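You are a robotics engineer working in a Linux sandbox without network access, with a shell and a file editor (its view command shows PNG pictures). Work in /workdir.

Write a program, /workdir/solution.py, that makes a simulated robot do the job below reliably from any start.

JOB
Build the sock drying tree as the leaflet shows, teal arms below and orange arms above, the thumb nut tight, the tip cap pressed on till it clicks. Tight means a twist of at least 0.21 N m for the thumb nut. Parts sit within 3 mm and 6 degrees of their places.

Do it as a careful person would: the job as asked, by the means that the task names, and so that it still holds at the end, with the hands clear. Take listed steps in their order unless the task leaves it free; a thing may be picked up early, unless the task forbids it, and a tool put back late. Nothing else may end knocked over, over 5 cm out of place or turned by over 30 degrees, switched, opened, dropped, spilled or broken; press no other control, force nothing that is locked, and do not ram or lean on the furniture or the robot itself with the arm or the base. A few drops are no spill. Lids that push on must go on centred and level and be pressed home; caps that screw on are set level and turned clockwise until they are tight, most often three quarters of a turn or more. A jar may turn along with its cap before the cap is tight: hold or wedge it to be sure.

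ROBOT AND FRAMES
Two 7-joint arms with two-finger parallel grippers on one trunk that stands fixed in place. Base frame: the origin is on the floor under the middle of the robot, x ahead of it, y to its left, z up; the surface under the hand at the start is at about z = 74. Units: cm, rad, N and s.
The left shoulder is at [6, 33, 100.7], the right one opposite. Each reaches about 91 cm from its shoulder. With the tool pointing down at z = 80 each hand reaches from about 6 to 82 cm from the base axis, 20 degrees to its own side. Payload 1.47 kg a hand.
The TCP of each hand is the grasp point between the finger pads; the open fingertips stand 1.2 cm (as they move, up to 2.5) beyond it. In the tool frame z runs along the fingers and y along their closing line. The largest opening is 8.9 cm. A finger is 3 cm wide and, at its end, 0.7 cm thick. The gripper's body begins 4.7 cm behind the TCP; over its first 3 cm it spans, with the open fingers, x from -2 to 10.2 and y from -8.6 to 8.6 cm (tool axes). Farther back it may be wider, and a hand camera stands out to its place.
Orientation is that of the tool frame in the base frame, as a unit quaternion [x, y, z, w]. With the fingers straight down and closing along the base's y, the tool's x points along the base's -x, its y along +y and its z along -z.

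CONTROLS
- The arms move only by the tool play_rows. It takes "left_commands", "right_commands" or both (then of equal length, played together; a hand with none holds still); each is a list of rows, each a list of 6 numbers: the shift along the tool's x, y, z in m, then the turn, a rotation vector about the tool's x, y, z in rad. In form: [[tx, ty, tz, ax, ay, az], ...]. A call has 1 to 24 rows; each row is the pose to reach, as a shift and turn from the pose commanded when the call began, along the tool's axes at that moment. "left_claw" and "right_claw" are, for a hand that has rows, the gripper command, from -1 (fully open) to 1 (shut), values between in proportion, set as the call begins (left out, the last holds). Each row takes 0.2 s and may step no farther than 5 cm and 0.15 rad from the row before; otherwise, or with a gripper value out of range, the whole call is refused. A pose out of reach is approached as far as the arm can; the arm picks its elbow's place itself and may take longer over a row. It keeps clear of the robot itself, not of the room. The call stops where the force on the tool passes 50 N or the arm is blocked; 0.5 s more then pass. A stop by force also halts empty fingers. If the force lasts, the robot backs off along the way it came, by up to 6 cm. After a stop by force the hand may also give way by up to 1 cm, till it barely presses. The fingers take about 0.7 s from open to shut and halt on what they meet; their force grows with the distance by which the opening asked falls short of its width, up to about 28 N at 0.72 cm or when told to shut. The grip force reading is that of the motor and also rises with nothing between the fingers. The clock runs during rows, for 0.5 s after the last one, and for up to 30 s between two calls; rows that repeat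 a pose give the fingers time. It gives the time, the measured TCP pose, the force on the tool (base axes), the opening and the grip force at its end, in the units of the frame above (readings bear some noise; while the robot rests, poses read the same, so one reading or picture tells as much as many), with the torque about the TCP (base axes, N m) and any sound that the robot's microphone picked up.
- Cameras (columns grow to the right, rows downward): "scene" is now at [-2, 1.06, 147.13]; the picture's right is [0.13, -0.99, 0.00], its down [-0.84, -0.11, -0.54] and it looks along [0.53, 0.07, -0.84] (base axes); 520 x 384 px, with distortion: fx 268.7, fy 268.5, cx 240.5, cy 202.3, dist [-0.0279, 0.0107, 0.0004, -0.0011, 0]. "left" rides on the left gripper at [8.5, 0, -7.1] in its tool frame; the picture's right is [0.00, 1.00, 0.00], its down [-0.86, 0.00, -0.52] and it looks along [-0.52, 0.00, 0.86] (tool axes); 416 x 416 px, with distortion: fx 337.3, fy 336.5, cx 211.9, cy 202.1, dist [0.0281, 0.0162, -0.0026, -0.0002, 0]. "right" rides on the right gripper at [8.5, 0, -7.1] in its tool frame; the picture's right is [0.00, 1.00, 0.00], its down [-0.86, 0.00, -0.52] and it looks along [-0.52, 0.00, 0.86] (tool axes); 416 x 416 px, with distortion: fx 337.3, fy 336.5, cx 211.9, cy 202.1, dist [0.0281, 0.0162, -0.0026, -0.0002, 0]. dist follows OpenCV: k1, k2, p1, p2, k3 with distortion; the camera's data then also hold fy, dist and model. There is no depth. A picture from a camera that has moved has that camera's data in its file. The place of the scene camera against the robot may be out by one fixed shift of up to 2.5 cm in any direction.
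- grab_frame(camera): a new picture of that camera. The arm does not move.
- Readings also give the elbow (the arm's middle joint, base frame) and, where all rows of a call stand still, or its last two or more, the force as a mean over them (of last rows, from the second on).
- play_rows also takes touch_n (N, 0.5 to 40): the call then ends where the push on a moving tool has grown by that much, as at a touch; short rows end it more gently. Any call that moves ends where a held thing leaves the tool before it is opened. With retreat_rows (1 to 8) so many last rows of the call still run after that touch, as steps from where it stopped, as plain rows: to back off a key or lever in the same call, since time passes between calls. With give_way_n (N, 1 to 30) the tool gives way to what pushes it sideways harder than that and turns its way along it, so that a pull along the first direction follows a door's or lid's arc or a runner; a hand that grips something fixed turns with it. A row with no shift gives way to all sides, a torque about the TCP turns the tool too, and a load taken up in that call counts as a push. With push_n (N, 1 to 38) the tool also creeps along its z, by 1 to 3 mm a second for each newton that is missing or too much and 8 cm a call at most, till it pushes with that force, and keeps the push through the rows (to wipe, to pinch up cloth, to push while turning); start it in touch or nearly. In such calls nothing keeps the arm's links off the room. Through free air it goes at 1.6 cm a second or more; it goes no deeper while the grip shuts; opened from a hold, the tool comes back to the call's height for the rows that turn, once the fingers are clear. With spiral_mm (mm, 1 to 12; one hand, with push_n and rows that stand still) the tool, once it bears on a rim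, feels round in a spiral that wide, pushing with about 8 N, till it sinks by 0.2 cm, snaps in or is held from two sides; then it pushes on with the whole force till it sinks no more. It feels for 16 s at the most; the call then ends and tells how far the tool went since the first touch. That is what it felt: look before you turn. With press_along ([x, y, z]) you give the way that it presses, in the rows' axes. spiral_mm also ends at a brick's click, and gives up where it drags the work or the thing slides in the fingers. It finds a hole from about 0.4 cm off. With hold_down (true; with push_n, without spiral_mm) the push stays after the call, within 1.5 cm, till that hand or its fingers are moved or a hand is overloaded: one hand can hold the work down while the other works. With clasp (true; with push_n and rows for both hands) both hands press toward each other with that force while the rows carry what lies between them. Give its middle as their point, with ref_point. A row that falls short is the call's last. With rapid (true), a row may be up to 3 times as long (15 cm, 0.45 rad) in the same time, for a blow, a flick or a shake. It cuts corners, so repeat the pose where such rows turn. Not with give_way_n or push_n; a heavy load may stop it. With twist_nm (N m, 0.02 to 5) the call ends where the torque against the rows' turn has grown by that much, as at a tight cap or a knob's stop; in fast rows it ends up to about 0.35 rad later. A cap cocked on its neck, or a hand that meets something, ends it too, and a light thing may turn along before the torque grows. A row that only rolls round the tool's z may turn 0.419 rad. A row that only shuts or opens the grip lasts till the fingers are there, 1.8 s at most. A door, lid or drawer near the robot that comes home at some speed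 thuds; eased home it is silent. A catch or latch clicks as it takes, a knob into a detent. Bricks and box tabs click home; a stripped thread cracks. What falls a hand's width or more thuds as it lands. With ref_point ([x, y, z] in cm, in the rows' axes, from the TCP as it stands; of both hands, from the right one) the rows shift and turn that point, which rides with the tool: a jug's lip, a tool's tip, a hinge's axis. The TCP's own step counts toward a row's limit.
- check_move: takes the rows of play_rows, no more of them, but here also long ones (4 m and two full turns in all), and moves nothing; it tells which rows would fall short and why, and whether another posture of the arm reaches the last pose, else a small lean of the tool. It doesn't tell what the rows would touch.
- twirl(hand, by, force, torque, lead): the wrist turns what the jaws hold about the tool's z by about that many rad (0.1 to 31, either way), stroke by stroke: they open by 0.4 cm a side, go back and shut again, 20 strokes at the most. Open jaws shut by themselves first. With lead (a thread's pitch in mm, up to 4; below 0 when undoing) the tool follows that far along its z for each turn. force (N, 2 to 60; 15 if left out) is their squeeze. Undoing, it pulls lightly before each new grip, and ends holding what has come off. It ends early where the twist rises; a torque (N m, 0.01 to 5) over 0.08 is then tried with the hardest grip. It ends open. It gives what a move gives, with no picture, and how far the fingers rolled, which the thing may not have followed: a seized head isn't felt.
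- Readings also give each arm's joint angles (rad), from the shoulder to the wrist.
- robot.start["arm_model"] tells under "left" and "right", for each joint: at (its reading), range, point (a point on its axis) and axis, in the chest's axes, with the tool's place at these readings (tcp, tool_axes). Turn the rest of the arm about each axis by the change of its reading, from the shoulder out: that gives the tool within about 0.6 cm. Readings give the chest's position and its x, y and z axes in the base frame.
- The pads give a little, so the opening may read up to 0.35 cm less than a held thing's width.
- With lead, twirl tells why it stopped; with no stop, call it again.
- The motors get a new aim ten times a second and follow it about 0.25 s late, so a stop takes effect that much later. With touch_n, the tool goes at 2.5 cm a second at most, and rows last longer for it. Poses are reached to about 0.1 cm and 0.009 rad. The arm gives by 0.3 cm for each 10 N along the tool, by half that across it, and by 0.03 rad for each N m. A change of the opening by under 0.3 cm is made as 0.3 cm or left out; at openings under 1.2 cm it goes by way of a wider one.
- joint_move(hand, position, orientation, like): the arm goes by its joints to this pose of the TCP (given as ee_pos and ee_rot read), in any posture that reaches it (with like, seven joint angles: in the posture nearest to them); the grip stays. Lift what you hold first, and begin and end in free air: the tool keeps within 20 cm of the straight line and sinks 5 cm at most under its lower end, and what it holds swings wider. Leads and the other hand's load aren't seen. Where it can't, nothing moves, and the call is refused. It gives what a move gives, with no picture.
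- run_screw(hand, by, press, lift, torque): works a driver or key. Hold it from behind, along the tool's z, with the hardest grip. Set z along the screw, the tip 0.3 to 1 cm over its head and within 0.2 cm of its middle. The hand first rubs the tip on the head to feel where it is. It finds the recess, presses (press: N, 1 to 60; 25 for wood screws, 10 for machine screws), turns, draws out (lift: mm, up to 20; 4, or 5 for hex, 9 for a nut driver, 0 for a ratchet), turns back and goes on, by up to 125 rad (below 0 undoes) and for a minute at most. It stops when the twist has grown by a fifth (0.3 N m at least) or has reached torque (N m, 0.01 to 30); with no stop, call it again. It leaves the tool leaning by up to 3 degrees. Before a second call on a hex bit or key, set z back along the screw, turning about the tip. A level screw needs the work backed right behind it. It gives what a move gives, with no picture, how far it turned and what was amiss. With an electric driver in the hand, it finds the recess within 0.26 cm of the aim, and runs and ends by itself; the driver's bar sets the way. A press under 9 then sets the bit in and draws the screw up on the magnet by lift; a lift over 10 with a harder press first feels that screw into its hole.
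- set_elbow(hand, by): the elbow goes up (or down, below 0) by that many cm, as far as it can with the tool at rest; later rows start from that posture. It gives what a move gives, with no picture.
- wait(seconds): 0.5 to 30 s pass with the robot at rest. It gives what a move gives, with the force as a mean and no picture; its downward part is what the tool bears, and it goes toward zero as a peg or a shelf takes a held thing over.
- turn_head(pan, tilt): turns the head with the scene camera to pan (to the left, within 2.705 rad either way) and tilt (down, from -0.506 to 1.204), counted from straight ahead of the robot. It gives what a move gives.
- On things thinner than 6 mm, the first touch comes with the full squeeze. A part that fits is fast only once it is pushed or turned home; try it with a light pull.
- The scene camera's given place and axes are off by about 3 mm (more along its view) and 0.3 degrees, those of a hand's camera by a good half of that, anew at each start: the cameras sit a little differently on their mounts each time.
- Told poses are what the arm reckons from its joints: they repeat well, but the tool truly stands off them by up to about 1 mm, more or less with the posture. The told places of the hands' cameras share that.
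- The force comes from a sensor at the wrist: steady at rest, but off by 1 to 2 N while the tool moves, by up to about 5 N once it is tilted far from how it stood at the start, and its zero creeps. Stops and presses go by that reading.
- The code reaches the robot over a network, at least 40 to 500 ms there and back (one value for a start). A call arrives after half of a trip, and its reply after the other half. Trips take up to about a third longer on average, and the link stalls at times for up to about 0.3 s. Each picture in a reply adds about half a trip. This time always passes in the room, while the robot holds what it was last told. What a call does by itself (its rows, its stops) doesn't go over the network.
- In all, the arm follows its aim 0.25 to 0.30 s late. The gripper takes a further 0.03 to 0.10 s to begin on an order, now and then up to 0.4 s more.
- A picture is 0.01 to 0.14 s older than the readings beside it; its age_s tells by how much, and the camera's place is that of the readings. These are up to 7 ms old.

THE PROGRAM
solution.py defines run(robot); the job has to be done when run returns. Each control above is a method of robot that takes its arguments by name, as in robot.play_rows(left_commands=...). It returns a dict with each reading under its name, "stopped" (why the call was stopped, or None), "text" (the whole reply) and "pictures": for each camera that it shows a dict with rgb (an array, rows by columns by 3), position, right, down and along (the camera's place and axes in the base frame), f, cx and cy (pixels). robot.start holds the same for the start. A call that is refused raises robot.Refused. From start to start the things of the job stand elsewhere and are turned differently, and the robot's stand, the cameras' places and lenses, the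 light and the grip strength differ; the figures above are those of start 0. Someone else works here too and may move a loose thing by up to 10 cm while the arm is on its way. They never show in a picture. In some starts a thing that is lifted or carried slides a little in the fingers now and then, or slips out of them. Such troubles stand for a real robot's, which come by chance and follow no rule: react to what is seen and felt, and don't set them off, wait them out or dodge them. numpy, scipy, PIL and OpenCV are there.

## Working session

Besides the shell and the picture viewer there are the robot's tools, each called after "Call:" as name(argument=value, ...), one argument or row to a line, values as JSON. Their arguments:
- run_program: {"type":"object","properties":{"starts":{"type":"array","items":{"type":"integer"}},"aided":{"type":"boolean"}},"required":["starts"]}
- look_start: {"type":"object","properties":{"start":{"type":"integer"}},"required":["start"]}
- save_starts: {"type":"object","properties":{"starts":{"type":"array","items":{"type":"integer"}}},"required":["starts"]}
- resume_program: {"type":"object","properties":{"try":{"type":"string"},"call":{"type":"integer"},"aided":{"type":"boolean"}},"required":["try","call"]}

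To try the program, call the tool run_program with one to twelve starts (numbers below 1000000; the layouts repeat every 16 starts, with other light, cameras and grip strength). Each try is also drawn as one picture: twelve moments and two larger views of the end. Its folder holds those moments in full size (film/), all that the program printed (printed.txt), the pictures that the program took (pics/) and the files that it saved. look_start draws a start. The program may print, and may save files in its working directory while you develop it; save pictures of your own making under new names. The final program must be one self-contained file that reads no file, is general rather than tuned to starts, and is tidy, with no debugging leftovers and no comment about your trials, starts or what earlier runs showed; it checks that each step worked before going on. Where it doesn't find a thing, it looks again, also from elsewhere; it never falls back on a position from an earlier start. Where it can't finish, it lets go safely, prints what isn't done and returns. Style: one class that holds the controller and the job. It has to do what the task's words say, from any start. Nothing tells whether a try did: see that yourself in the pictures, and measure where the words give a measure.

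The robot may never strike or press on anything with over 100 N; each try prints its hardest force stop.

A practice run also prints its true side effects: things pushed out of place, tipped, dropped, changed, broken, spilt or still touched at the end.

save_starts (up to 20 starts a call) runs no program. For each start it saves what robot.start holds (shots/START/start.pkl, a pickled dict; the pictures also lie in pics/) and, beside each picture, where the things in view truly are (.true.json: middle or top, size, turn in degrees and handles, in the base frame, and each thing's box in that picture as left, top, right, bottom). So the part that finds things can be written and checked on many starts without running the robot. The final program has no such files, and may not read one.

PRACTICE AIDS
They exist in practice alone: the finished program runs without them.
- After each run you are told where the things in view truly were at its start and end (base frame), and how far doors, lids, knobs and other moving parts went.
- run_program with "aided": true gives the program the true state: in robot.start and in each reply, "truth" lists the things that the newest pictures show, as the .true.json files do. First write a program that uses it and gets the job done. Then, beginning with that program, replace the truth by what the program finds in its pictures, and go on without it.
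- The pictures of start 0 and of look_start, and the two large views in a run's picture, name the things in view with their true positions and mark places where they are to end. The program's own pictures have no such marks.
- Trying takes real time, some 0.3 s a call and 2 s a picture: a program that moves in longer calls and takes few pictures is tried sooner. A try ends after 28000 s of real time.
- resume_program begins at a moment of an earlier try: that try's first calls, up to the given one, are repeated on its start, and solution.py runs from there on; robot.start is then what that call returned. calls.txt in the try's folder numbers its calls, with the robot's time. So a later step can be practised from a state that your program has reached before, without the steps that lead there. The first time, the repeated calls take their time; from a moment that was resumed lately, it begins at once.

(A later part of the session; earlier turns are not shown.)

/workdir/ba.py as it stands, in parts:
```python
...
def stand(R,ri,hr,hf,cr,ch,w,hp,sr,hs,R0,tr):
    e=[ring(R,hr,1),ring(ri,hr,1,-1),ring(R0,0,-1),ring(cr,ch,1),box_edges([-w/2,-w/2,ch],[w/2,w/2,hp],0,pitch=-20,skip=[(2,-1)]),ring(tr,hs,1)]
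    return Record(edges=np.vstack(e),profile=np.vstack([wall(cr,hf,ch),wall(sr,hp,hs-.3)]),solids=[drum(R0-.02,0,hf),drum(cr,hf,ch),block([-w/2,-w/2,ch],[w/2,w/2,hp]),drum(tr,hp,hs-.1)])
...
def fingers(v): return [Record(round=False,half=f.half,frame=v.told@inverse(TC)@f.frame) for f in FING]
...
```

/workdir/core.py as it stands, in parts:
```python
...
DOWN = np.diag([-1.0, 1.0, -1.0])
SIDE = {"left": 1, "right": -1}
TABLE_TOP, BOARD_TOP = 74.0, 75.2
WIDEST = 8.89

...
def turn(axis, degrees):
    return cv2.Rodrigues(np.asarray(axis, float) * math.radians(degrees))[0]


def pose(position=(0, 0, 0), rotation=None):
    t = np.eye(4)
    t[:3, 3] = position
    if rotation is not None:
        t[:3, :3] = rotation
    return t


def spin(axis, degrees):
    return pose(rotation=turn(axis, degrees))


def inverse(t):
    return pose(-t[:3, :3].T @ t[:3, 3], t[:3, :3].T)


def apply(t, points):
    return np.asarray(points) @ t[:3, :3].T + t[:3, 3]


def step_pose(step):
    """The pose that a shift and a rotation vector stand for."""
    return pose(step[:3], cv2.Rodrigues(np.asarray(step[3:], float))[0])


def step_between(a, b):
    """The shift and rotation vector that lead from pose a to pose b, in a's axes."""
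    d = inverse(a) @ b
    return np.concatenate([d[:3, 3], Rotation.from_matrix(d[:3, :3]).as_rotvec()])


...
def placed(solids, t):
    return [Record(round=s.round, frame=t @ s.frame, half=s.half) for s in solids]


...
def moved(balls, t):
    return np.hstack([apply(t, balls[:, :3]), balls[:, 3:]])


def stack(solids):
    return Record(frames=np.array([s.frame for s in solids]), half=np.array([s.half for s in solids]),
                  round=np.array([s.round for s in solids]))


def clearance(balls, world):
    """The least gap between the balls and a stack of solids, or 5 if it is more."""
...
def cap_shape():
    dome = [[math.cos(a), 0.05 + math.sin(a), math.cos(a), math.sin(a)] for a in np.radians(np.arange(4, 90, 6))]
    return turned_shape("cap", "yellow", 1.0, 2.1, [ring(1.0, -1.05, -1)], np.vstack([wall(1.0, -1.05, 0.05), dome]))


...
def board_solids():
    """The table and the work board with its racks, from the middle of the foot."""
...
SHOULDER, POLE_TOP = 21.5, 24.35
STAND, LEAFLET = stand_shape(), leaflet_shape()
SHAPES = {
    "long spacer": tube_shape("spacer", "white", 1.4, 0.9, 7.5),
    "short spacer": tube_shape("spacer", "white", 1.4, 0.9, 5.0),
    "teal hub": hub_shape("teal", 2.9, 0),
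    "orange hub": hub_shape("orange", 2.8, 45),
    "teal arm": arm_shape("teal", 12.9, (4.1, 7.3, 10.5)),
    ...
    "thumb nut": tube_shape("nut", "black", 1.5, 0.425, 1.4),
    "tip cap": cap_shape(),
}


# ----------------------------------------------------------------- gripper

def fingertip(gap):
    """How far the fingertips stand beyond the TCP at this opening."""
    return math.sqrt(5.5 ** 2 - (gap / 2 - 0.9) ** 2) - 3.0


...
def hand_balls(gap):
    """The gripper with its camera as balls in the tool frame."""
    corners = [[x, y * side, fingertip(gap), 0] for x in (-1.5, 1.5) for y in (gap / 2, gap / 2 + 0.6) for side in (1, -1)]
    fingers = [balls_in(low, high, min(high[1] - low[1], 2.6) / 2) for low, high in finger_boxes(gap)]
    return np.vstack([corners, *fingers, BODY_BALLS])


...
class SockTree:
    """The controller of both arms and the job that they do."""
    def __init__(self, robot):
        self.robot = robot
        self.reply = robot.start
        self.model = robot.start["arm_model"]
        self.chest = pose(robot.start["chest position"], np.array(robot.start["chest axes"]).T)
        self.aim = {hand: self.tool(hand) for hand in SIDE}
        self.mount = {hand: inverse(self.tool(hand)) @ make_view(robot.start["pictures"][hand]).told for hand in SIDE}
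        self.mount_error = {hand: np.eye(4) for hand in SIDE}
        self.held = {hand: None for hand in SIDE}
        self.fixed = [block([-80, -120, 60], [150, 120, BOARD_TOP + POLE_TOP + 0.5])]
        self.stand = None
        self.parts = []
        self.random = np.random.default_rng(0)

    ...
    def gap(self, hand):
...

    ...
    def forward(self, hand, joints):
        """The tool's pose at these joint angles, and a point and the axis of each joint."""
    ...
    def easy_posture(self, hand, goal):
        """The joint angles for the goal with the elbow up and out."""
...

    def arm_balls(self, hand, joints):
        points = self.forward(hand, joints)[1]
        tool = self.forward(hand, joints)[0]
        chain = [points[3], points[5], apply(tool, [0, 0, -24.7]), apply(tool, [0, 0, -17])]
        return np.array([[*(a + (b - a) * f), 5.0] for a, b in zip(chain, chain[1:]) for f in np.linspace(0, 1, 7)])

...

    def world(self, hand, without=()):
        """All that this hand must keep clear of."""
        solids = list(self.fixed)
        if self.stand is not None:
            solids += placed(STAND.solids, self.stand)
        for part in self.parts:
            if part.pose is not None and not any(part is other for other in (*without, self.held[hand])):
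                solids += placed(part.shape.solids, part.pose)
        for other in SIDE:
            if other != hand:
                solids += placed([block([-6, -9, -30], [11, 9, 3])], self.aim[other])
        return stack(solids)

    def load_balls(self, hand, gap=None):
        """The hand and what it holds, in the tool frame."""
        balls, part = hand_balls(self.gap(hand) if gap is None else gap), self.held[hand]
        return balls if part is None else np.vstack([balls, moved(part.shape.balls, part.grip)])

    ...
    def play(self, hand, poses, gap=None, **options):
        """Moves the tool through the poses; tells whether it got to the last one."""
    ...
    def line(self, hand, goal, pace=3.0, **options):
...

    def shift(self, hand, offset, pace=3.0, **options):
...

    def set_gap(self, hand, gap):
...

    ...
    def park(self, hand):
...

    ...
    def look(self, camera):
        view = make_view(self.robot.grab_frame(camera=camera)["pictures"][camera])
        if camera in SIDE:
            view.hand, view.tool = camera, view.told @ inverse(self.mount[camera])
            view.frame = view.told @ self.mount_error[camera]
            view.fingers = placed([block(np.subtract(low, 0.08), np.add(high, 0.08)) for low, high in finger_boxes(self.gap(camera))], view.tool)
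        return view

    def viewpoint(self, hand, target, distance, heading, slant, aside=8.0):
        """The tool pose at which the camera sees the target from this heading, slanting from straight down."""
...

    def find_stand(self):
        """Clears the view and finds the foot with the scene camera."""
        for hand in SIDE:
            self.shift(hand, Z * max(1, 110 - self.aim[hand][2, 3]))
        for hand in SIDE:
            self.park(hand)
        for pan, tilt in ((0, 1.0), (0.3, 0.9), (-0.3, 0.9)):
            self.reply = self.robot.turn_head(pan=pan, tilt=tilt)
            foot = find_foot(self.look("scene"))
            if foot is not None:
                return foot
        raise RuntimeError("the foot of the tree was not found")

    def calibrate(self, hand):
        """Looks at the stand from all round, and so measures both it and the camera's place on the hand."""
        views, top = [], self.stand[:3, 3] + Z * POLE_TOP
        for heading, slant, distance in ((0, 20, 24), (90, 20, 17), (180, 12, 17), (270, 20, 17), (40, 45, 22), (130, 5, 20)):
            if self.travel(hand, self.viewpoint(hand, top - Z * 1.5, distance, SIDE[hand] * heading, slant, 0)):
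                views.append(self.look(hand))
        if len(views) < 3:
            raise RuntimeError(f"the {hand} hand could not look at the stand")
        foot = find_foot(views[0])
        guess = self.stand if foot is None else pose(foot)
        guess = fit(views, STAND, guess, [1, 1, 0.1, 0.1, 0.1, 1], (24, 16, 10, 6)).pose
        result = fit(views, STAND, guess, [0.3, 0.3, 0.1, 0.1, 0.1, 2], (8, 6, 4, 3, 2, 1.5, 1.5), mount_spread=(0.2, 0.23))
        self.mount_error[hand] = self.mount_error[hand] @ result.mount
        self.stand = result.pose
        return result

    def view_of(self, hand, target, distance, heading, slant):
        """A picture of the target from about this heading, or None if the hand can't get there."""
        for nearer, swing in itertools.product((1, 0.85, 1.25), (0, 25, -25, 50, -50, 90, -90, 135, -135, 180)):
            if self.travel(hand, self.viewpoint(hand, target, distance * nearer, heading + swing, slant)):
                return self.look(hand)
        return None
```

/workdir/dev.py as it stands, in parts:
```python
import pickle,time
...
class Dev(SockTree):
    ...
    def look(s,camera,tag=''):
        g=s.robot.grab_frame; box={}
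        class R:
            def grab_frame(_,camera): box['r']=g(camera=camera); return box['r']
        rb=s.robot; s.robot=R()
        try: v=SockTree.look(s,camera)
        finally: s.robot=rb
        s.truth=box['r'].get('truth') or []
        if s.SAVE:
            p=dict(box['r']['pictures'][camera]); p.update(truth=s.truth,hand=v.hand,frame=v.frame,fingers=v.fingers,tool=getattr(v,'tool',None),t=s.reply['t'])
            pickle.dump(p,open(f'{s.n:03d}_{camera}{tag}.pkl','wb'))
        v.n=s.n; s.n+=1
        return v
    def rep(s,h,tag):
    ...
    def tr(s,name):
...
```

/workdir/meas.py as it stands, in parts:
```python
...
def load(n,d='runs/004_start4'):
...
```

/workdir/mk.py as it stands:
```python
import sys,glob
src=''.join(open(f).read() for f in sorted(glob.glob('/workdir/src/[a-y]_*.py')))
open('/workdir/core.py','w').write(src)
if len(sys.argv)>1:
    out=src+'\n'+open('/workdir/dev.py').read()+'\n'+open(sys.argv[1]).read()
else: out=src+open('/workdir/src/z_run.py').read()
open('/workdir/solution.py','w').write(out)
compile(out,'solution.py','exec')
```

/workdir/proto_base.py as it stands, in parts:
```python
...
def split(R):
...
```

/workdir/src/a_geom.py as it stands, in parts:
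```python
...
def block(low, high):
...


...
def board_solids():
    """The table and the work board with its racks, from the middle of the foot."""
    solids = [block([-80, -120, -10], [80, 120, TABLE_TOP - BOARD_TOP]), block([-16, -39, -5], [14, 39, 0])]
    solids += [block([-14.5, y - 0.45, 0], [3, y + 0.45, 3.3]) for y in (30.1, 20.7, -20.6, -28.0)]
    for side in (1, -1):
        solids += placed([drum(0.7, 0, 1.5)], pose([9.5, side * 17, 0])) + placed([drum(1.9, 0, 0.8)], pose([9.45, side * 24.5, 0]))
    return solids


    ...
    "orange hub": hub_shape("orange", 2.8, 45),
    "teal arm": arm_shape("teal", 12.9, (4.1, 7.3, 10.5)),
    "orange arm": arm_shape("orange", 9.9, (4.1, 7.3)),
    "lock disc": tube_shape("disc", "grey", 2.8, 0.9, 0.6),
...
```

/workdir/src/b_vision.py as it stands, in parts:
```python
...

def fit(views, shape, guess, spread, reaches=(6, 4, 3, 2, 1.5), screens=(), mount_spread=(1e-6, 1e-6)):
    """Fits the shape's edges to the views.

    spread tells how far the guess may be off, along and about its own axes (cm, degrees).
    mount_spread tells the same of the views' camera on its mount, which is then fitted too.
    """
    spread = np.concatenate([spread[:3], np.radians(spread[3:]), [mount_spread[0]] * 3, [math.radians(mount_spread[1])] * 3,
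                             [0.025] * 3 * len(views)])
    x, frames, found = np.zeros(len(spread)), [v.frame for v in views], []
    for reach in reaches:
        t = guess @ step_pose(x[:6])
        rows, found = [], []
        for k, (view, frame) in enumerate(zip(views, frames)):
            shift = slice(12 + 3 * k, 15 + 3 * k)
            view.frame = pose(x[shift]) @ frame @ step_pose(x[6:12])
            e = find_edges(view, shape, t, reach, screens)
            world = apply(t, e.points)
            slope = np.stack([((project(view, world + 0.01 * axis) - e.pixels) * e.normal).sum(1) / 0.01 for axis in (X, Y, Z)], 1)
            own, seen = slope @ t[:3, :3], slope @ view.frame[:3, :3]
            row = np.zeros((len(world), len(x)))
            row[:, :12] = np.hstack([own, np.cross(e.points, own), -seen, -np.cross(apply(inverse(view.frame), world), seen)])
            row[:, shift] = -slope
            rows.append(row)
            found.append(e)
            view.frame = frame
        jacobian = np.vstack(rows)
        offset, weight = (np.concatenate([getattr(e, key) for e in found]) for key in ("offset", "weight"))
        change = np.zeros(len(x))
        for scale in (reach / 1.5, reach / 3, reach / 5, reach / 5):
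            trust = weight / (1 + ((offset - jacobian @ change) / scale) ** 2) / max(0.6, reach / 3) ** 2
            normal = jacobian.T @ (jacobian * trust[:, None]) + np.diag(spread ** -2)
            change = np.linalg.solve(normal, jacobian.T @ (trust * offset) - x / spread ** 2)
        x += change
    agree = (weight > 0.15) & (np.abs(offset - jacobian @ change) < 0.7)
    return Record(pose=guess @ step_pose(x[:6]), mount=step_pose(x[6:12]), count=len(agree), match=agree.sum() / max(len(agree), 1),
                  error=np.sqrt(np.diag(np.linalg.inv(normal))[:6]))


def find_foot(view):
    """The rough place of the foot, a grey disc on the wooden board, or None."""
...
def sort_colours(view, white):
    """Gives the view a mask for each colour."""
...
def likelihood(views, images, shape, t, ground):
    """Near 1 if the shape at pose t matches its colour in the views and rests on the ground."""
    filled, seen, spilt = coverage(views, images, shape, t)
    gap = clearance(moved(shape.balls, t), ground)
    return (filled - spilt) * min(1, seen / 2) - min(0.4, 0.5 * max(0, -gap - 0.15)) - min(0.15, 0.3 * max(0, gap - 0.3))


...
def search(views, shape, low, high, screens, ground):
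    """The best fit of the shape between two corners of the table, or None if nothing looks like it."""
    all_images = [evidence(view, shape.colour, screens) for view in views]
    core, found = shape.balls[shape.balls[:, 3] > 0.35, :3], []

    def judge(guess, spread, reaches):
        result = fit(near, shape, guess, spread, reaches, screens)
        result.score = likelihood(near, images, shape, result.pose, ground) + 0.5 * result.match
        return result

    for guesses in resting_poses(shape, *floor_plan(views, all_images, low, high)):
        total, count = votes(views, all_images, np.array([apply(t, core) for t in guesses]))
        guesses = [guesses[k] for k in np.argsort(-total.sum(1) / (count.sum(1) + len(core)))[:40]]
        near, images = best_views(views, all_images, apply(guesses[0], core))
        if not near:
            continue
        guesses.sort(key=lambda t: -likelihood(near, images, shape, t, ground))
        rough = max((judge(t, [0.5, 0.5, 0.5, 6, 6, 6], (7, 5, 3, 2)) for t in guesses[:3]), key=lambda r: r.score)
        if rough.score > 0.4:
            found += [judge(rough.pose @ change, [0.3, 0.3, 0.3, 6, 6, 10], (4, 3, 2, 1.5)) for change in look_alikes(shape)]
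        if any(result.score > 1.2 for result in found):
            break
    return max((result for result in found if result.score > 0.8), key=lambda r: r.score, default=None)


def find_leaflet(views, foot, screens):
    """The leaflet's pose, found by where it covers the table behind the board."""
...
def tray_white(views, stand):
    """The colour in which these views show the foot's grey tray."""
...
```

View /workdir/v/a.png

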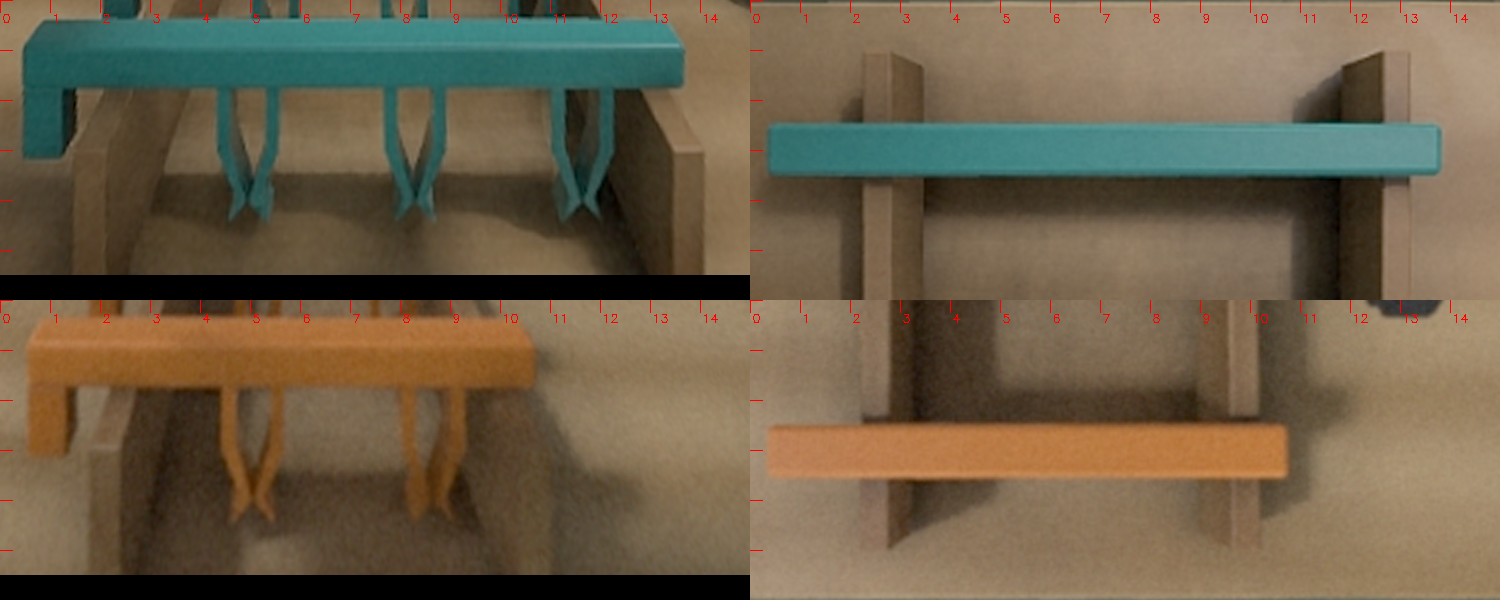

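```bash
cd /workdir && python3 - <<'E'
s=open('src/a_geom.py').read()
s=s.replace("(4.1, 7.3, 10.5)","(4.0, 7.3, 10.6)").replace("(4.1, 7.3))","(4.0, 7.6))")
s=s.replace("[block([-14.5, y - 0.45, 0], [3, y + 0.45, 3.3]) for y in (30.1, 20.7, -20.6, -28.0)]","[block([-14.5, y - 0.3, 0], [3, y + 0.3, 3.5]) for y in (30.85, 20.6, -20.6, -27.85)]")
open('src/a_geom.py','w').write(s)
s=open('src/b_vision.py').read()
s=s.replace("shape.balls[shape.balls[:, 3] > 0.35, :3], []","shape.balls[shape.balls[:, 3] > 0.8 * shape.balls[:, 3].max(), :3], []")
s=s.replace('''    return (filled - spilt) * min(1, seen / 2) - min(0.4, 0.5 * max(0, -gap - 0.15)) - min(0.15, 0.3 * max(0, gap - 0.3))''','''    sunk, afloat, overturned = np.clip(-gap - 0.3, 0, 0.8), np.clip(gap - 0.3, 0, 0.5), t[2, 2] < -0.7
    return (filled - spilt) * min(1, seen / 2) - 0.5 * sunk - 0.3 * afloat - 0.08 * overturned''')
open('src/b_vision.py','w').write(s)
E
python3 mk.py; export OMP_NUM_THREADS=1; python3 t4.py 16 17 18 19 20 21 22 23 > v/o1 2>&1 & python3 t4.py 24 25 26 27 28 29 30 31 > v/o2 2>&1; wait; cat v/o1 v/o2
```

```text
16 31 s leaf [ 19.33 -12.14] 
   teal arm e[-0.02  0.05 -0.23] tilt 5/4 dy 0 sc 1.08 m0.78
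17 24 s leaf [22.22 -1.02] 
18 24 s leaf [20.98 -6.16] 
19 19 s leaf [22.49  8.77] 
20 23 s leaf [22.18  7.38] 
   thumb nut e[0.13 0.02 1.  ] tilt 44/0 dy 0 sc 0.98 m0.34
21 23 s leaf [22.51 -0.1 ] 
   teal arm e[ 0.06 -0.04 -0.28] tilt 11/11 dy -179 sc 1.30 m0.82
   thumb nut e[ 0.07 -0.08 -0.02] tilt 44/0 dy 0 sc 0.96 m0.42
22 22 s leaf [22.13 -3.66] 
   thumb nut e[0.17 0.1  0.14] tilt 43/0 dy 0 sc 1.09 m0.41
23 21 s leaf [22.22  1.9 ] 
   teal arm e[-0.25 -0.21  0.25] tilt 90/86 dy -0 sc 1.26 m0.69
24 23 s leaf [20.42 -7.5 ] 
   teal arm e[ 0.14 -0.19  0.01] tilt 7/0 dy -1 sc 1.40 m0.82
25 19 s leaf [22.66 -6.43] 
26 24 s leaf [20.24 -1.97] 
27 22 s leaf [21.33  8.99] 
28 25 s leaf [21.4   7.44] 
29 20 s leaf [21.52  6.09] 
30 19 s leaf [22.28 13.48] 
31 24 s leaf [21.32 -0.27] 
```

```bash
cd /workdir
python3 - <<'E'
s=open('src/b_vision.py').read()
s=s.replace('''screens=(), mount_spread=(1e-6, 1e-6)):
    """Fits the shape's edges to the views.

    spread tells how far the guess may be off, along and about its own axes (cm, degrees).
''','''screens=(), mount_spread=(1e-6, 1e-6), about=None):
    """Fits the shape's edges to the views.

    spread tells how far the guess may be off (cm, degrees), along and about its own axes or those of the pose about.
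''')
s=s.replace('''    x, frames, found = np.zeros(len(spread)), [v.frame for v in views], []
    for reach in reaches:
        t = guess @ step_pose(x[:6])
''','''    about = guess if about is None else about
    x, frames, local = np.zeros(len(spread)), [v.frame for v in views], inverse(about) @ guess
    for reach in reaches:
        axes = about @ step_pose(x[:6])
        t = axes @ local
''')
s=s.replace("own, seen = slope @ t[:3, :3], slope","own, seen = slope @ axes[:3, :3], slope").replace("np.cross(e.points, own), -seen,","np.cross(apply(local, e.points), own), -seen,\n                                    ")
s=s.replace("Record(pose=guess @ step_pose(x[:6]), mount=step_pose(x[6:12]), count=len(agree), match=agree.sum() / max(len(agree), 1),\n                  error","Record(pose=about @ step_pose(x[:6]) @ local, mount=step_pose(x[6:12]), count=len(agree),\n                  match=agree.sum() / max(len(agree), 1), error")
s=s.replace('''        rough = max((judge(t, [0.5, 0.5, 0.5, 6, 6, 6], (7, 5, 3, 2)) for t in guesses[:3]), key=lambda r: r.score)''','''        starts = guesses[:2] + [t for t in guesses[2:] if t[2, 2] > 0.999][:1]
        rough = max((judge(t, [0.5, 0.5, 0.5, 6, 6, 6], (7, 5, 3, 2)) for t in starts), key=lambda r: r.score)''')
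s=s.replace('''        guesses = [guesses[k] for k in np.argsort(-total.sum(1) / (count.sum(1) + len(core)))[:40]]''','''        guesses = [guesses[k] for k in np.argsort(-total.sum(1) / (count.sum(1) + len(core)))[:50]]''')
open('src/b_vision.py','w').write(s)

s=open('src/c_motion.py').read()
s=s.replace('''        self.fixed = [block([-80, -120, 60], [150, 120, BOARD_TOP + POLE_TOP + 0.5])]
        self.stand = None
        self.parts = []
''','''        self.white = {}
        self.ground = [block([-80, -120, 60], [150, 120, BOARD_TOP + POLE_TOP + 0.5])]
        self.leaflet = []
        self.board = self.stand = None
        self.parts = [Record(name=name, shape=SHAPES[name], pose=None, grip=None, fitted=False) for name in STEPS]
''')
a=s.index('    def world('); b=s.index('    def load_balls')
s=s[:a]+'''    def things(self, *without):
        """The solids of the leaflet, the stand and the parts, wherever they are."""
        solids = self.leaflet + ([] if self.stand is None else placed(STAND.solids, self.stand))
        for part in self.parts:
            if part.pose is not None and not any(part is other for other in without):
                solids += placed(part.shape.solids, part.pose)
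        return solids

    def world(self, hand, *without):
        """All that this hand must keep clear of."""
        other_hand = placed([block([-6, -9, -30], [11, 9, 3])], self.aim[OTHER[hand]])
        return stack(self.ground + self.things(*without) + other_hand)

'''+s[b:]
s=s.replace('''view.tool)
        return view''','''view.tool)
            if camera in self.white:
                sort_colours(view, self.white[camera])
        return view''')
s=s.replace('''        points = self.forward(hand, joints)[1]
        tool = self.forward(hand, joints)[0]
''','''        tool, points, _ = self.forward(hand, joints)
''')
open('src/c_motion.py','w').write(s)
s=open('src/a_geom.py').read()
s=s.replace('''SIDE = {"left": 1, "right": -1}
''','''SIDE = {"left": 1, "right": -1}
OTHER = {"left": "right", "right": "left"}
''')
s=s.replace('''    "tip cap": cap_shape(),
}
''','''    "tip cap": cap_shape(),
}
STEPS = ["long spacer", "teal hub", *["teal arm"] * 4, "lock disc", "short spacer",
         "orange hub", *["orange arm"] * 4, "lock disc", "thumb nut", "tip cap"]
''')
s+='''

def grasps(shape):
    """Ways to hold the shape, each with the tool's pose in the shape's frame, the width and a cost."""
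    ways = []

    def add(spot, rotation, width, aside, depth, cost):
        ways.append(Record(tool=pose(spot, rotation) @ pose([-aside, 0, depth - fingertip(width)]), width=width, cost=cost))

    if shape.kind == "arm":
        for x, heading, lean, depth in itertools.product(np.arange(3.0, shape.length - 1, 0.5), (0, 180), range(-45, 46, 15), (1.0, 0.6)):
            add([x, 0, 0.43], turn(Y, lean) @ turn(Z, heading) @ DOWN, 1.0, 0, depth, 0.25 * x + abs(lean) / 60 + 2 * (1 - depth))
        return ways
    spots = {"spacer": (shape.height / 2 - 1.0, 0), "cap": (-0.2,)}.get(shape.kind, (0,))
    for (k, z), heading, lean, depth in itertools.product(enumerate(spots), range(0, 360, 15), range(-90, 91, 15), (1.2, 0.9, 0.62, 0.4, 0.2)):
        for aside in (0, -0.8 * np.sign(lean)) if 0 < abs(lean) < 90 else (0,):
            add(Z * z, turn(Z, heading) @ turn(Y, lean) @ DOWN, shape.width, aside, depth,
                abs(lean) / 30 + 0.6 / depth + 0.3 * k + 0.3 * abs(aside))
    return ways
'''
open('src/a_geom.py','w').write(s)
E
cat > src/d_setup.py <<'E'

    def view_of(self, hand, target, distance, heading, slant):
        """A picture of the target from about this heading, or None if the hand can't get there."""
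        for nearer, swing in itertools.product((1, 0.85, 1.25), (0, 25, -25, 50, -50, 90, -90, 135, -135, 180)):
            if self.travel(hand, self.viewpoint(hand, target, distance * nearer, heading + swing, slant)):
                return self.look(hand)
        return None

    def find_stand(self):
        """Clears the view and finds the foot with the scene camera."""
        for hand in SIDE:
            self.shift(hand, Z * max(1, 110 - self.aim[hand][2, 3]))
        for hand in SIDE:
            self.park(hand)
        for pan, tilt in ((0, 1.0), (0.3, 0.9), (-0.3, 0.9)):
            self.reply = self.robot.turn_head(pan=pan, tilt=tilt)
            foot = find_foot(self.look("scene"))
            if foot is not None:
                return pose(foot)
        raise RuntimeError("the foot of the tree was not found")

    def calibrate(self, hand):
        """Looks at the stand from all round, and so measures both it and the camera's place on the hand."""
        views, top = [], self.stand[:3, 3] + Z * (POLE_TOP - 1.5)
        for heading, slant, distance in ((0, 20, 24), (40, 45, 22), (90, 20, 17), (130, 5, 20), (180, 12, 17), (270, 20, 17)):
            if self.travel(hand, self.viewpoint(hand, top, distance, SIDE[hand] * heading, slant, 0)):
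                views.append(self.look(hand))
        if len(views) < 3:
            raise RuntimeError(f"the {hand} hand could not look at the stand")
        foot = find_foot(views[0])
        guess = fit(views, STAND, self.stand if foot is None else pose(foot), [1, 1, 0.1, 0.1, 0.1, 0.1], (24, 16, 10, 6)).pose
        result = fit(views, STAND, guess, [0.3, 0.3, 0.05, 0.1, 0.1, 0.1], (8, 6, 4, 3, 2, 1.5, 1.5), mount_spread=(0.2, 0.23))
        if result.match < 0.6:
            raise RuntimeError("the stand does not look as it should")
        self.mount_error[hand], self.stand = result.mount, pose(result.pose[:3, 3])
        for view in views:
            view.frame = view.told @ result.mount
        self.white[hand] = tray_white(views, self.stand)
        for view in views:
            sort_colours(view, self.white[hand])
        return views

    def survey(self):
        """Finds the stand, the leaflet and all parts."""
        self.stand = self.find_stand()
        self.ground = placed(board_solids(), self.stand)
        self.leaflet = placed([block([0, -40, 0], [10, 40, 32])], self.stand @ pose([17, 0, -1.2], turn(Y, 30)))
        views = []
        for hand in SIDE:
            views += self.calibrate(hand)
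            self.board = self.stand
            self.ground = placed(board_solids(), self.board)
            for x, y, heading in ((9, 14, 180), (7, 35, 180), (-3, 33, 135), (-7, 27, 60)):
                views.append(self.view_of(hand, apply(self.board, [x, y * SIDE[hand], 0]), 37, heading * SIDE[hand], 14))
            self.park(hand)
        views = [view for view in views if view is not None]
        self.leaflet = placed(LEAFLET.solids, find_leaflet(views, self.board[:3, 3], placed(STAND.solids, self.stand)))
        order = ["hub", "arm", "disc", "cap", "nut", "spacer"]
        for part in sorted(self.parts, key=lambda part: order.index(part.shape.kind)):
            self.locate(part, views, self.board[:2, 3], (24, 52))

    def locate(self, part, views, middle, reach):
        """Searches the views for the part, around a place on the table; tells whether it is there."""
        screens = self.things(part)
        found = search(views, part.shape, np.subtract(middle, reach), np.add(middle, reach), screens, stack(self.ground + screens))
        if found is not None:
            part.pose = found.pose
        return found is not None
E
cat > src/e_job.py <<'E'

    # ----------------------------------------------------------------- picking

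    def seats(self, part):
        """The poses in which the part may end in the tree."""
        done = [other for other in self.parts if other.fitted]
        if part.shape.kind == "arm":
            hub = [other for other in done if other.shape.kind == "hub"][-1]
            sockets = [hub.pose @ socket for socket in hub.shape.sockets]
            return [t for t in sockets if all(np.linalg.norm(t[:3, 3] - other.pose[:3, 3]) > 1 for other in done)]
        level = LEVELS[len(done)]
        step = 90 if part.shape.kind == "hub" else 15
        return [self.stand @ pose(Z * (level + part.shape.height / 2), turn(Z, a)) for a in range(0, 360, step)]

    def entry(self, part, seat):
        """The part's pose just over its way in."""
        if part.shape.kind == "arm":
            return pose(Z * 2.0) @ seat
        return pose([*seat[:2, 3], self.stand[2, 3] + POLE_TOP + part.shape.height / 2 + 0.8], seat[:3, :3])

    def lowest(self, hand, tool, balls, world, travel):
        """How far the tool can go straight down, up to travel, before the hand comes too close to something."""
        for depth in np.arange(0.3, travel + 0.3, 0.3):
            if clearance(moved(balls, pose(-Z * min(depth, travel)) @ tool), world) < 0.35:
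                return depth - 0.3
        return travel

    def way_in(self, hand, part, grasp, world):
        """The seat that is easiest to fill with this grasp and the cost of it, or None."""
        balls, options = hand_balls(grasp.width + 1.0), []
        for seat in self.seats(part):
            entry = self.entry(part, seat)
            tool = entry @ grasp.tool
            posture = self.easy_posture(hand, tool)
            if posture is None or self.easy_posture(hand, pose(Z * 2) @ tool) is None or clearance(moved(balls, tool), world) < 0.6:
                continue
            travel = entry[2, 3] - seat[2, 3]
            needed = travel if part.shape.kind in ("arm", "nut", "cap") else min(travel, POLE_TOP - SHOULDER + 1.8)
            if self.lowest(hand, tool, balls, world, needed) >= needed and clearance(self.arm_balls(hand, posture), world) > 1:
                options.append((0.1 * abs(posture[6]) + 0.5 * max(0, 1.2 - posture[3]), seat))
        return min(options, key=lambda option: option[0], default=None)

    def plan(self, part):
        """The best hand, grasp and seat for the part as it lies, or None."""
        hands = sorted(SIDE, key=lambda hand: -SIDE[hand] * part.pose[1, 3])
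        flips = [np.eye(4)] if part.shape.kind in ("arm", "cap") else [np.eye(4), spin(X, 180)]
        worlds = {hand: self.world(hand, part) for hand in hands}
        obstacles = stack(self.things(part))
        options = []
        for flip, grasp in itertools.product(flips, grasps(part.shape)):
            tool = part.pose @ flip @ grasp.tool
            if tool[2, 2] < -0.5:
                options += [(grasp.cost + 3 * (1 + tool[2, 2]) + 1.5 * k, hand, flip, grasp, tool) for k, hand in enumerate(hands)]
        best, ways = None, {}
        for cost, hand, flip, grasp, tool in sorted(options, key=lambda option: option[0]):
            if best is not None and cost > best.cost:
                break
            if clearance(moved(hand_balls(grasp.width), tool), worlds[hand]) < 0.1:
                continue
            for spare in (1.8, 1.0):
                balls = hand_balls(grasp.width + spare)
                if min(clearance(moved(balls, tool @ pose(-Z * back)), worlds[hand]) for back in (0, 1, 2, 3.5, 5)) > 0.1:
                    break
            else:
                continue
            room = clearance(moved(balls, tool), obstacles)
            cost += 2 * max(0, 1 - room) + 1.8 - spare
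            posture = self.easy_posture(hand, tool)
            if best is not None and cost > best.cost or posture is None or self.easy_posture(hand, tool @ pose(-Z * 5)) is None:
                continue
            if clearance(self.arm_balls(hand, posture), worlds[hand]) < 1:
                continue
            way = self.way_in(hand, part, grasp, worlds[hand])
            if way is not None and (best is None or cost + way[0] + 0.1 * abs(posture[6]) < best.cost + 0.3):
                best = Record(cost=cost + way[0] + 0.1 * abs(posture[6]) - 0.3, hand=hand, flip=flip, grasp=grasp, gap=grasp.width + spare, seat=way[1])
        return best
E
python3 - <<'E'
s=open('/workdir/src/a_geom.py').read()
s=s.replace('''"thumb nut", "tip cap"]
''','''"thumb nut", "tip cap"]
LEVELS = [2.95, 10.45, *[12.05] * 4, 12.92, 13.52, 18.52, *[20.12] * 4, 20.99, 21.59, 23.0]
''')
open('/workdir/src/a_geom.py','w').write(s)
E
python3 mk.py; cat > t6.py <<'E'
from data import *
import sys,time
def desc(t):
    return f"tilt {math.degrees(math.acos(-t[2,2])):.0f} camaz {math.degrees(math.atan2(t[1,0],t[0,0])):.0f}"
for n in map(int,sys.argv[1:]):
    st=pickle.load(open(f'shots/{n%16}/start.pkl','rb')); s=SockTree(Record(start=st))
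    cal=pickle.load(open(glob.glob(f'runs/*_start{n}')[0]+'/cal.pk','rb')); L,P=pickle.load(open(f'v/parts{n}.pk','rb'))
    s.stand=s.board=pose(cal['stand'][:3,3]); s.ground=placed(board_solids(),s.board); s.leaflet=placed(LEAFLET.solids,L)
    for h in SIDE: s.aim[h]=pose([30,SIDE[h]*46,110],turn(Z,SIDE[h]*60)@DOWN)
    for name,t in P: next(p for p in s.parts if p.name==name and p.pose is None).pose=t
    out=[];T=time.time()
    for p in s.parts:
        t0=time.time(); b=s.plan(p)
        if b is None: out.append(f'{p.name}: NONE {time.time()-t0:.1f}s'); p.pose=s.seats(p)[0]
        else:
            tool=p.pose@b.flip@b.grasp.tool; d=math.degrees(math.acos(-b.grasp.tool[2,2]))
            if d>1 or b.cost>2.5 or time.time()-t0>2: out.append(f'{p.name}: {b.hand} c{b.cost:.1f} pick {desc(tool)} place {desc(b.seat@b.grasp.tool)} g{b.grasp.tool[:3,3]} {time.time()-t0:.1f}s')
            p.pose=b.seat
        p.fitted=True
    print(n,round(time.time()-T),'\n   '.join(['']+out),flush=True)
E
export OMP_NUM_THREADS=1; python3 t4.py 16 17 18 19 20 21 22 23 > v/o1 2>&1 & python3 t4.py 24 25 26 27 28 29 30 31 > v/o2 2>&1; wait; grep -h '   ' v/o1 v/o2; timeout 250 python3 t6.py 16 17 19 20
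```

```text
   teal arm e[-0.02  0.05 -0.23] tilt 5/4 dy 0 sc 1.08 m0.78
   teal arm e[ 0.06 -0.04 -0.28] tilt 11/11 dy -179 sc 1.30 m0.82
   teal arm e[ 0.14 -0.19  0.01] tilt 7/0 dy -1 sc 1.40 m0.82
28 26 s leaf [21.4   7.44] 
16 6 
   short spacer: left c1.7 pick tilt 30 camaz -90 place tilt 30 camaz 15 g[-0.   -0.64  2.61] 0.9s
   orange arm: right c1.1 pick tilt 9 camaz -111 place tilt 15 camaz -45 g[3.38 0.   1.86] 0.1s
   orange arm: right c1.0 pick tilt 2 camaz -75 place tilt 15 camaz 45 g[3.38 0.   1.86] 0.0s
   thumb nut: left c3.0 pick tilt 1 camaz -180 place tilt 0 camaz -30 g[0.   0.   2.27] 0.8s
   tip cap: left c3.5 pick tilt 16 camaz 121 place tilt 15 camaz -30 g[-0.3   0.52  2.02] 1.9s
17 6 
   long spacer: left c3.7 pick tilt 15 camaz 1 place tilt 75 camaz 30 g[-1.79  0.    0.48] 0.6s
   teal arm: left c1.0 pick tilt 15 camaz 91 place tilt 15 camaz -90 g[3.38 0.   1.86] 0.2s
   teal arm: left c1.9 pick tilt 30 camaz 90 place tilt 30 camaz 180 g[4.74 0.   1.72] 0.5s
   tip cap: right c4.5 pick tilt 29 camaz -59 place tilt 30 camaz -15 g[ 0.23 -0.4   2.19] 2.2s
19 8 
   orange arm: NONE 0.2s
   thumb nut: NONE 2.8s
   tip cap: left c4.0 pick tilt 16 camaz 102 place tilt 15 camaz -30 g[0.17 0.05 2.23] 2.1s
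20 5 
   teal hub: left c1.5 pick tilt 15 camaz -54 place tilt 15 camaz 30 g[ 0.19 -0.34  1.45] 0.2s
   short spacer: left c1.0 pick tilt 15 camaz -105 place tilt 15 camaz -45 g[0.09 0.32 2.73] 0.5s
   thumb nut: NONE 2.4s
```

```bash
cd /workdir && cat >> src/e_job.py <<'E'

    def middle(self, part):
        return apply(part.pose, part.shape.solids[0].frame[:3, 3])

    def inspect(self, hand, part):
        """Looks at the part from close by and from two sides; tells whether it is still about there."""
        middle = self.middle(part)
        heading = SIDE[hand] * 110
        if part.shape.kind == "arm":
            across = math.degrees(math.atan2(part.pose[1, 0], part.pose[0, 0])) + 90
            heading = min(across, across + 180, key=lambda a: abs((a - SIDE[hand] * 60 + 180) % 360 - 180))
        views = [self.view_of(hand, middle, 22, heading + swing, slant) for swing, slant in ((0, 35), (SIDE[hand] * 110, 22))]
        views = [view for view in views if view is not None]
        return views if views and self.locate(part, views, middle[:2], 9) else None

    def pick(self, part, plan, views):
        """Takes the part; tells whether the hand now holds it."""
        hand, grasp = plan.hand, plan.grasp
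        part.pose = part.pose @ plan.flip
        self.set_gap(hand, plan.gap)
        if not self.travel(hand, part.pose @ grasp.tool @ pose(-Z * 5)):
            return False
        screens = self.things(part)
        view = self.look(hand)
        check = fit([view], part.shape, part.pose, [0.1, 0.1, 0.1, 1, 1, 1], (5, 3, 2), screens)
        if check.count > 20 and check.match < 0.4:
            return False
        part.pose = fit([view, *(v for v in views if v.hand == hand)], part.shape, check.pose, [0.2, 0.2, 0.2, 2, 2, 2], (4, 3, 2, 1.5), screens).pose
        tool = part.pose @ grasp.tool
        if not self.line(hand, tool, 0.5, touch_n=5):
            self.line(hand, tool @ pose(-Z * 5))
            return False
        self.set_gap(hand, 0)
        if abs(self.gap(hand) - grasp.width) > 0.3:
            self.set_gap(hand, plan.gap)
            self.line(hand, tool @ pose(-Z * 5))
            return False
        self.held[hand], part.grip, part.pose = part, inverse(grasp.tool), None
        part.pinch = pose(Z * (fingertip(grasp.width) - 0.5))
        self.shift(hand, Z * 4.5, 1.0)
        return True

    def check_grip(self, hand, view):
        """Measures how the part sits in the fingers."""
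        part = self.held[hand]
        roll = 2 if part.shape.kind == "hub" else 0.2
        result = fit([view], part.shape, view.tool @ part.grip, [0.15, 0.05, 0.08, 0.3, 2, roll], (10, 6, 4, 3, 2, 1.5), about=view.tool @ part.pinch)
        part.grip = inverse(view.tool) @ result.pose
        return result
E
cat >> dev.py <<'E'
class Counter:
    def __init__(s,r): s.r=r; s.k=0; s.start=r.start; s.Refused=r.Refused
    def __getattr__(s,name):
        f=getattr(s.r,name)
        def g(**kw):
            s.k+=1; return f(**kw)
        return g
def save(s,tag):
    d={k:v for k,v in s.__dict__.items() if k!='robot'}; d['reply']={k:v for k,v in s.reply.items() if k!='pictures'}
    pickle.dump((s.robot.k,d),open(f'state_{tag}.pk','wb')); print(f'== saved {tag} at call {s.robot.k}')
def restore(robot,f):
    s=Dev.__new__(Dev); k,d=pickle.load(open(f,'rb')); s.__dict__.update(d); s.robot=Counter(robot); s.robot.k=k
    for p in s.parts: p.shape=SHAPES[p.name]
    return s
def dstep(a,b): return step_between(a,b)*[1,1,1,57.3,57.3,57.3]
def show(s,p):
    sh=p.shape; c=apply(p.pose,[sh.length/2-.38,0,.87-1.75]) if sh.kind=='arm' else p.pose[:3,3]
    T=[t for t in s.truth if all(w in t['name'] for w in p.name.split())]
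    t=min(T,key=lambda t:np.linalg.norm(c-t['centre'])) if T else None
    print('   ',p.name,c,'yaw %.1f tilt %.1f'%(math.degrees(math.atan2(p.pose[1,0],p.pose[0,0])),math.degrees(math.acos(min(1,abs(p.pose[2,2]))))),'| truth',t and (t['centre'],t['yaw'],t['tilt']))
def fetch(s,p):
    hand='left' if s.middle(p)[1]>0 else 'right'
    s.park(OTHER[hand]); s.set_gap(hand,WIDEST)
    views=s.inspect(hand,p); show(s,p)
    b=s.plan(p); s.park(OTHER[b.hand])
    ok=s.pick(p,b,views); s.rep(b.hand,f'picked {ok} {b.grasp.tool[:3,3]}')
    return b
E
cat > e2.py <<'E'
def thread(s,p):
    b=fetch(s,p); h=b.hand; entry=s.entry(p,b.seat)
    print('travel',s.travel(h,pose(Z*2)@entry@inverse(p.grip)))
    v=s.look(h,'_hover'); g=p.grip; r=s.check_grip(h,v); print('grip change',dstep(inverse(g),inverse(p.grip)),r.match,r.count,r.error)
    f=fit([v],STAND,s.stand,[.15,.15,.03,.01,.01,.01],(6,4,3,2,1.5),placed(p.shape.solids,v.tool@p.grip)); print('stand',f.pose[:3,3],s.stand[:3,3],f.match,f.count)
    seat=f.pose@inverse(s.stand)@b.seat; entry=s.entry(p,seat); tool=entry@inverse(p.grip)
    s.line(h,tool); save(s,p.name.replace(' ','_')+'_over')
    depth=s.lowest(h,tool,hand_balls(b.grasp.width+1),s.world(h),entry[2,3]-seat[2,3]); print('depth',depth)
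    goal=pose(-Z*depth)@tool
    ok=s.line(h,goal,.4,touch_n=3); s.rep(h,f'down {ok}'); print('  err',dstep(tool,s.tool(h)))
    if not ok:
        s.play(h,[s.aim[h]]*2,push_n=4,spiral_mm=3,press_along=(s.aim[h][:3,:3].T@-Z).tolist()); s.rep(h,'spiral'); print('  err',dstep(tool,s.tool(h)))
    s.look(h,'_on'); s.tr(p.name.split()[0])
    s.set_gap(h,b.grasp.width+1.2); s.rep(h,'open'); s.held[h]=None; p.pose=seat; p.fitted=True
    s.line(h,pose(Z*2)@tool); s.set_gap(h,WIDEST)
    v=s.view_of(h,seat[:3,3],24,SIDE[h]*90,35)
    r=fit([v],p.shape,p.pose,[.1,.1,.2,.5,.5,3],screens=s.things(p)); p.pose=r.pose; show(s,p); print(r.match); s.tr('foot')
def run(robot):
    s=Dev(Counter(robot)); s.SAVE=False; s.survey(); s.SAVE=True; save(s,'survey')
    for p in s.parts[:2]: thread(s,p)
    save(s,'hub')
E
python3 mk.py e2.py
```

```text
(no output)
```

Call:
run_program(
  starts=[20],
  aided=true,
)

```text
start 20: the program crashed; ended at 123 s after 57 calls; force stops 0; side effects: none; picture: runs/011_start20/film.png
truly, at the start (base frame, cm): long spacer middle [66.2, -7.1, 77.7], turned -31.0 degrees; teal hub middle [47.1, 37.5, 75.9], turned -82.0 degrees; teal clip arm middle [37.3, 23.3, 77.5], turned 90.0 degrees; teal clip arm middle [41.8, 23.3, 77.5], turned 90.0 degrees; teal clip arm middle [46.3, 23.3, 77.5], turned 90.0 degrees; teal clip arm middle [50.8, 23.3, 77.5], turned 90.0 degrees; lock disc middle [59.3, 22.7, 76.3], turned -90.0 degrees; short spacer middle [66.9, 0.4, 76.5], turned -127.0 degrees; orange hub middle [55.8, -36.2, 76.0], turned -149.0 degrees; orange clip arm middle [37.3, -25.3, 77.5], turned -90.0 degrees; orange clip arm middle [41.8, -25.3, 77.5], turned -90.0 degrees; orange clip arm middle [46.3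, -25.3, 77.5], turned -90.0 degrees; orange clip arm middle [50.8, -25.3, 77.5], turned -90.0 degrees; lock disc middle [59.3, -26.3, 76.3], turned -90.0 degrees; thumb nut middle [35.2, -3.5, 75.9], turned -6.0 degrees; yellow tip cap middle [35.0, 5.0, 76.2], turned 171.0 degrees
truly, at the end (base frame, cm): long spacer middle [66.2, -7.1, 77.7], turned -31.0 degrees; teal hub middle [47.1, 37.5, 75.9], turned -82.0 degrees; teal clip arm middle [37.3, 23.3, 77.5], turned 90.0 degrees; teal clip arm middle [41.8, 23.3, 77.5], turned 90.0 degrees; teal clip arm middle [46.3, 23.3, 77.5], turned 90.0 degrees; teal clip arm middle [50.8, 23.3, 77.5], turned 90.0 degrees; lock disc middle [59.3, 22.7, 76.3], turned -90.0 degrees; short spacer middle [66.9, 0.4, 76.5], turned -127.0 degrees; orange clip arm middle [37.3, -25.3, 77.5], turned -90.0 degrees; orange clip arm middle [41.8, -25.3, 77.5], turned -90.0 degrees; orange clip arm middle [46.3, -25.3, 77.5], turned -90.0 degrees; orange clip arm middle [50.8, -25.3, 77.5], turned -90.0 degrees; lock disc middle [59.3, -26.3, 76.3], turned -90.0 degrees; thumb nut middle [35.2, -3.5, 75.9], turned -6.0 degrees; yellow tip cap middle [35.0, 5.0, 76.2], turned 171.0 degrees; sock tree leaflet middle [81.7, 5.7, 87.3], turned -89.0 degrees
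== saved survey at call 51
    long spacer [66.21 -7.09 77.67] yaw 0.0 tilt 0.1 | truth ([66.2, -7.1, 77.7], -31.0, 0)
picked False [0.   0.   4.03] 123.3 [66.07, -7.1, 91.05] F [0.0, 0.4, 0.3] T [-0.05, 0.0, 0.01] gap 4.65 0.0  []
Traceback (most recent call last):
  File "solution.py", line 1125, in run
    for p in s.parts[:2]: thread(s,p)
                          ~~~~~~^^^^^
  File "solution.py", line 1108, in thread
    print('travel',s.travel(h,pose(Z*2)@entry@inverse(p.grip)))
                                              ~~~~~~~^^^^^^^^
  File "solution.py", line 47, in inverse
    return pose(-t[:3, :3].T @ t[:3, 3], t[:3, :3].T)
                 ~^^^^^^^^
TypeError: 'NoneType' object is not subscriptable
```

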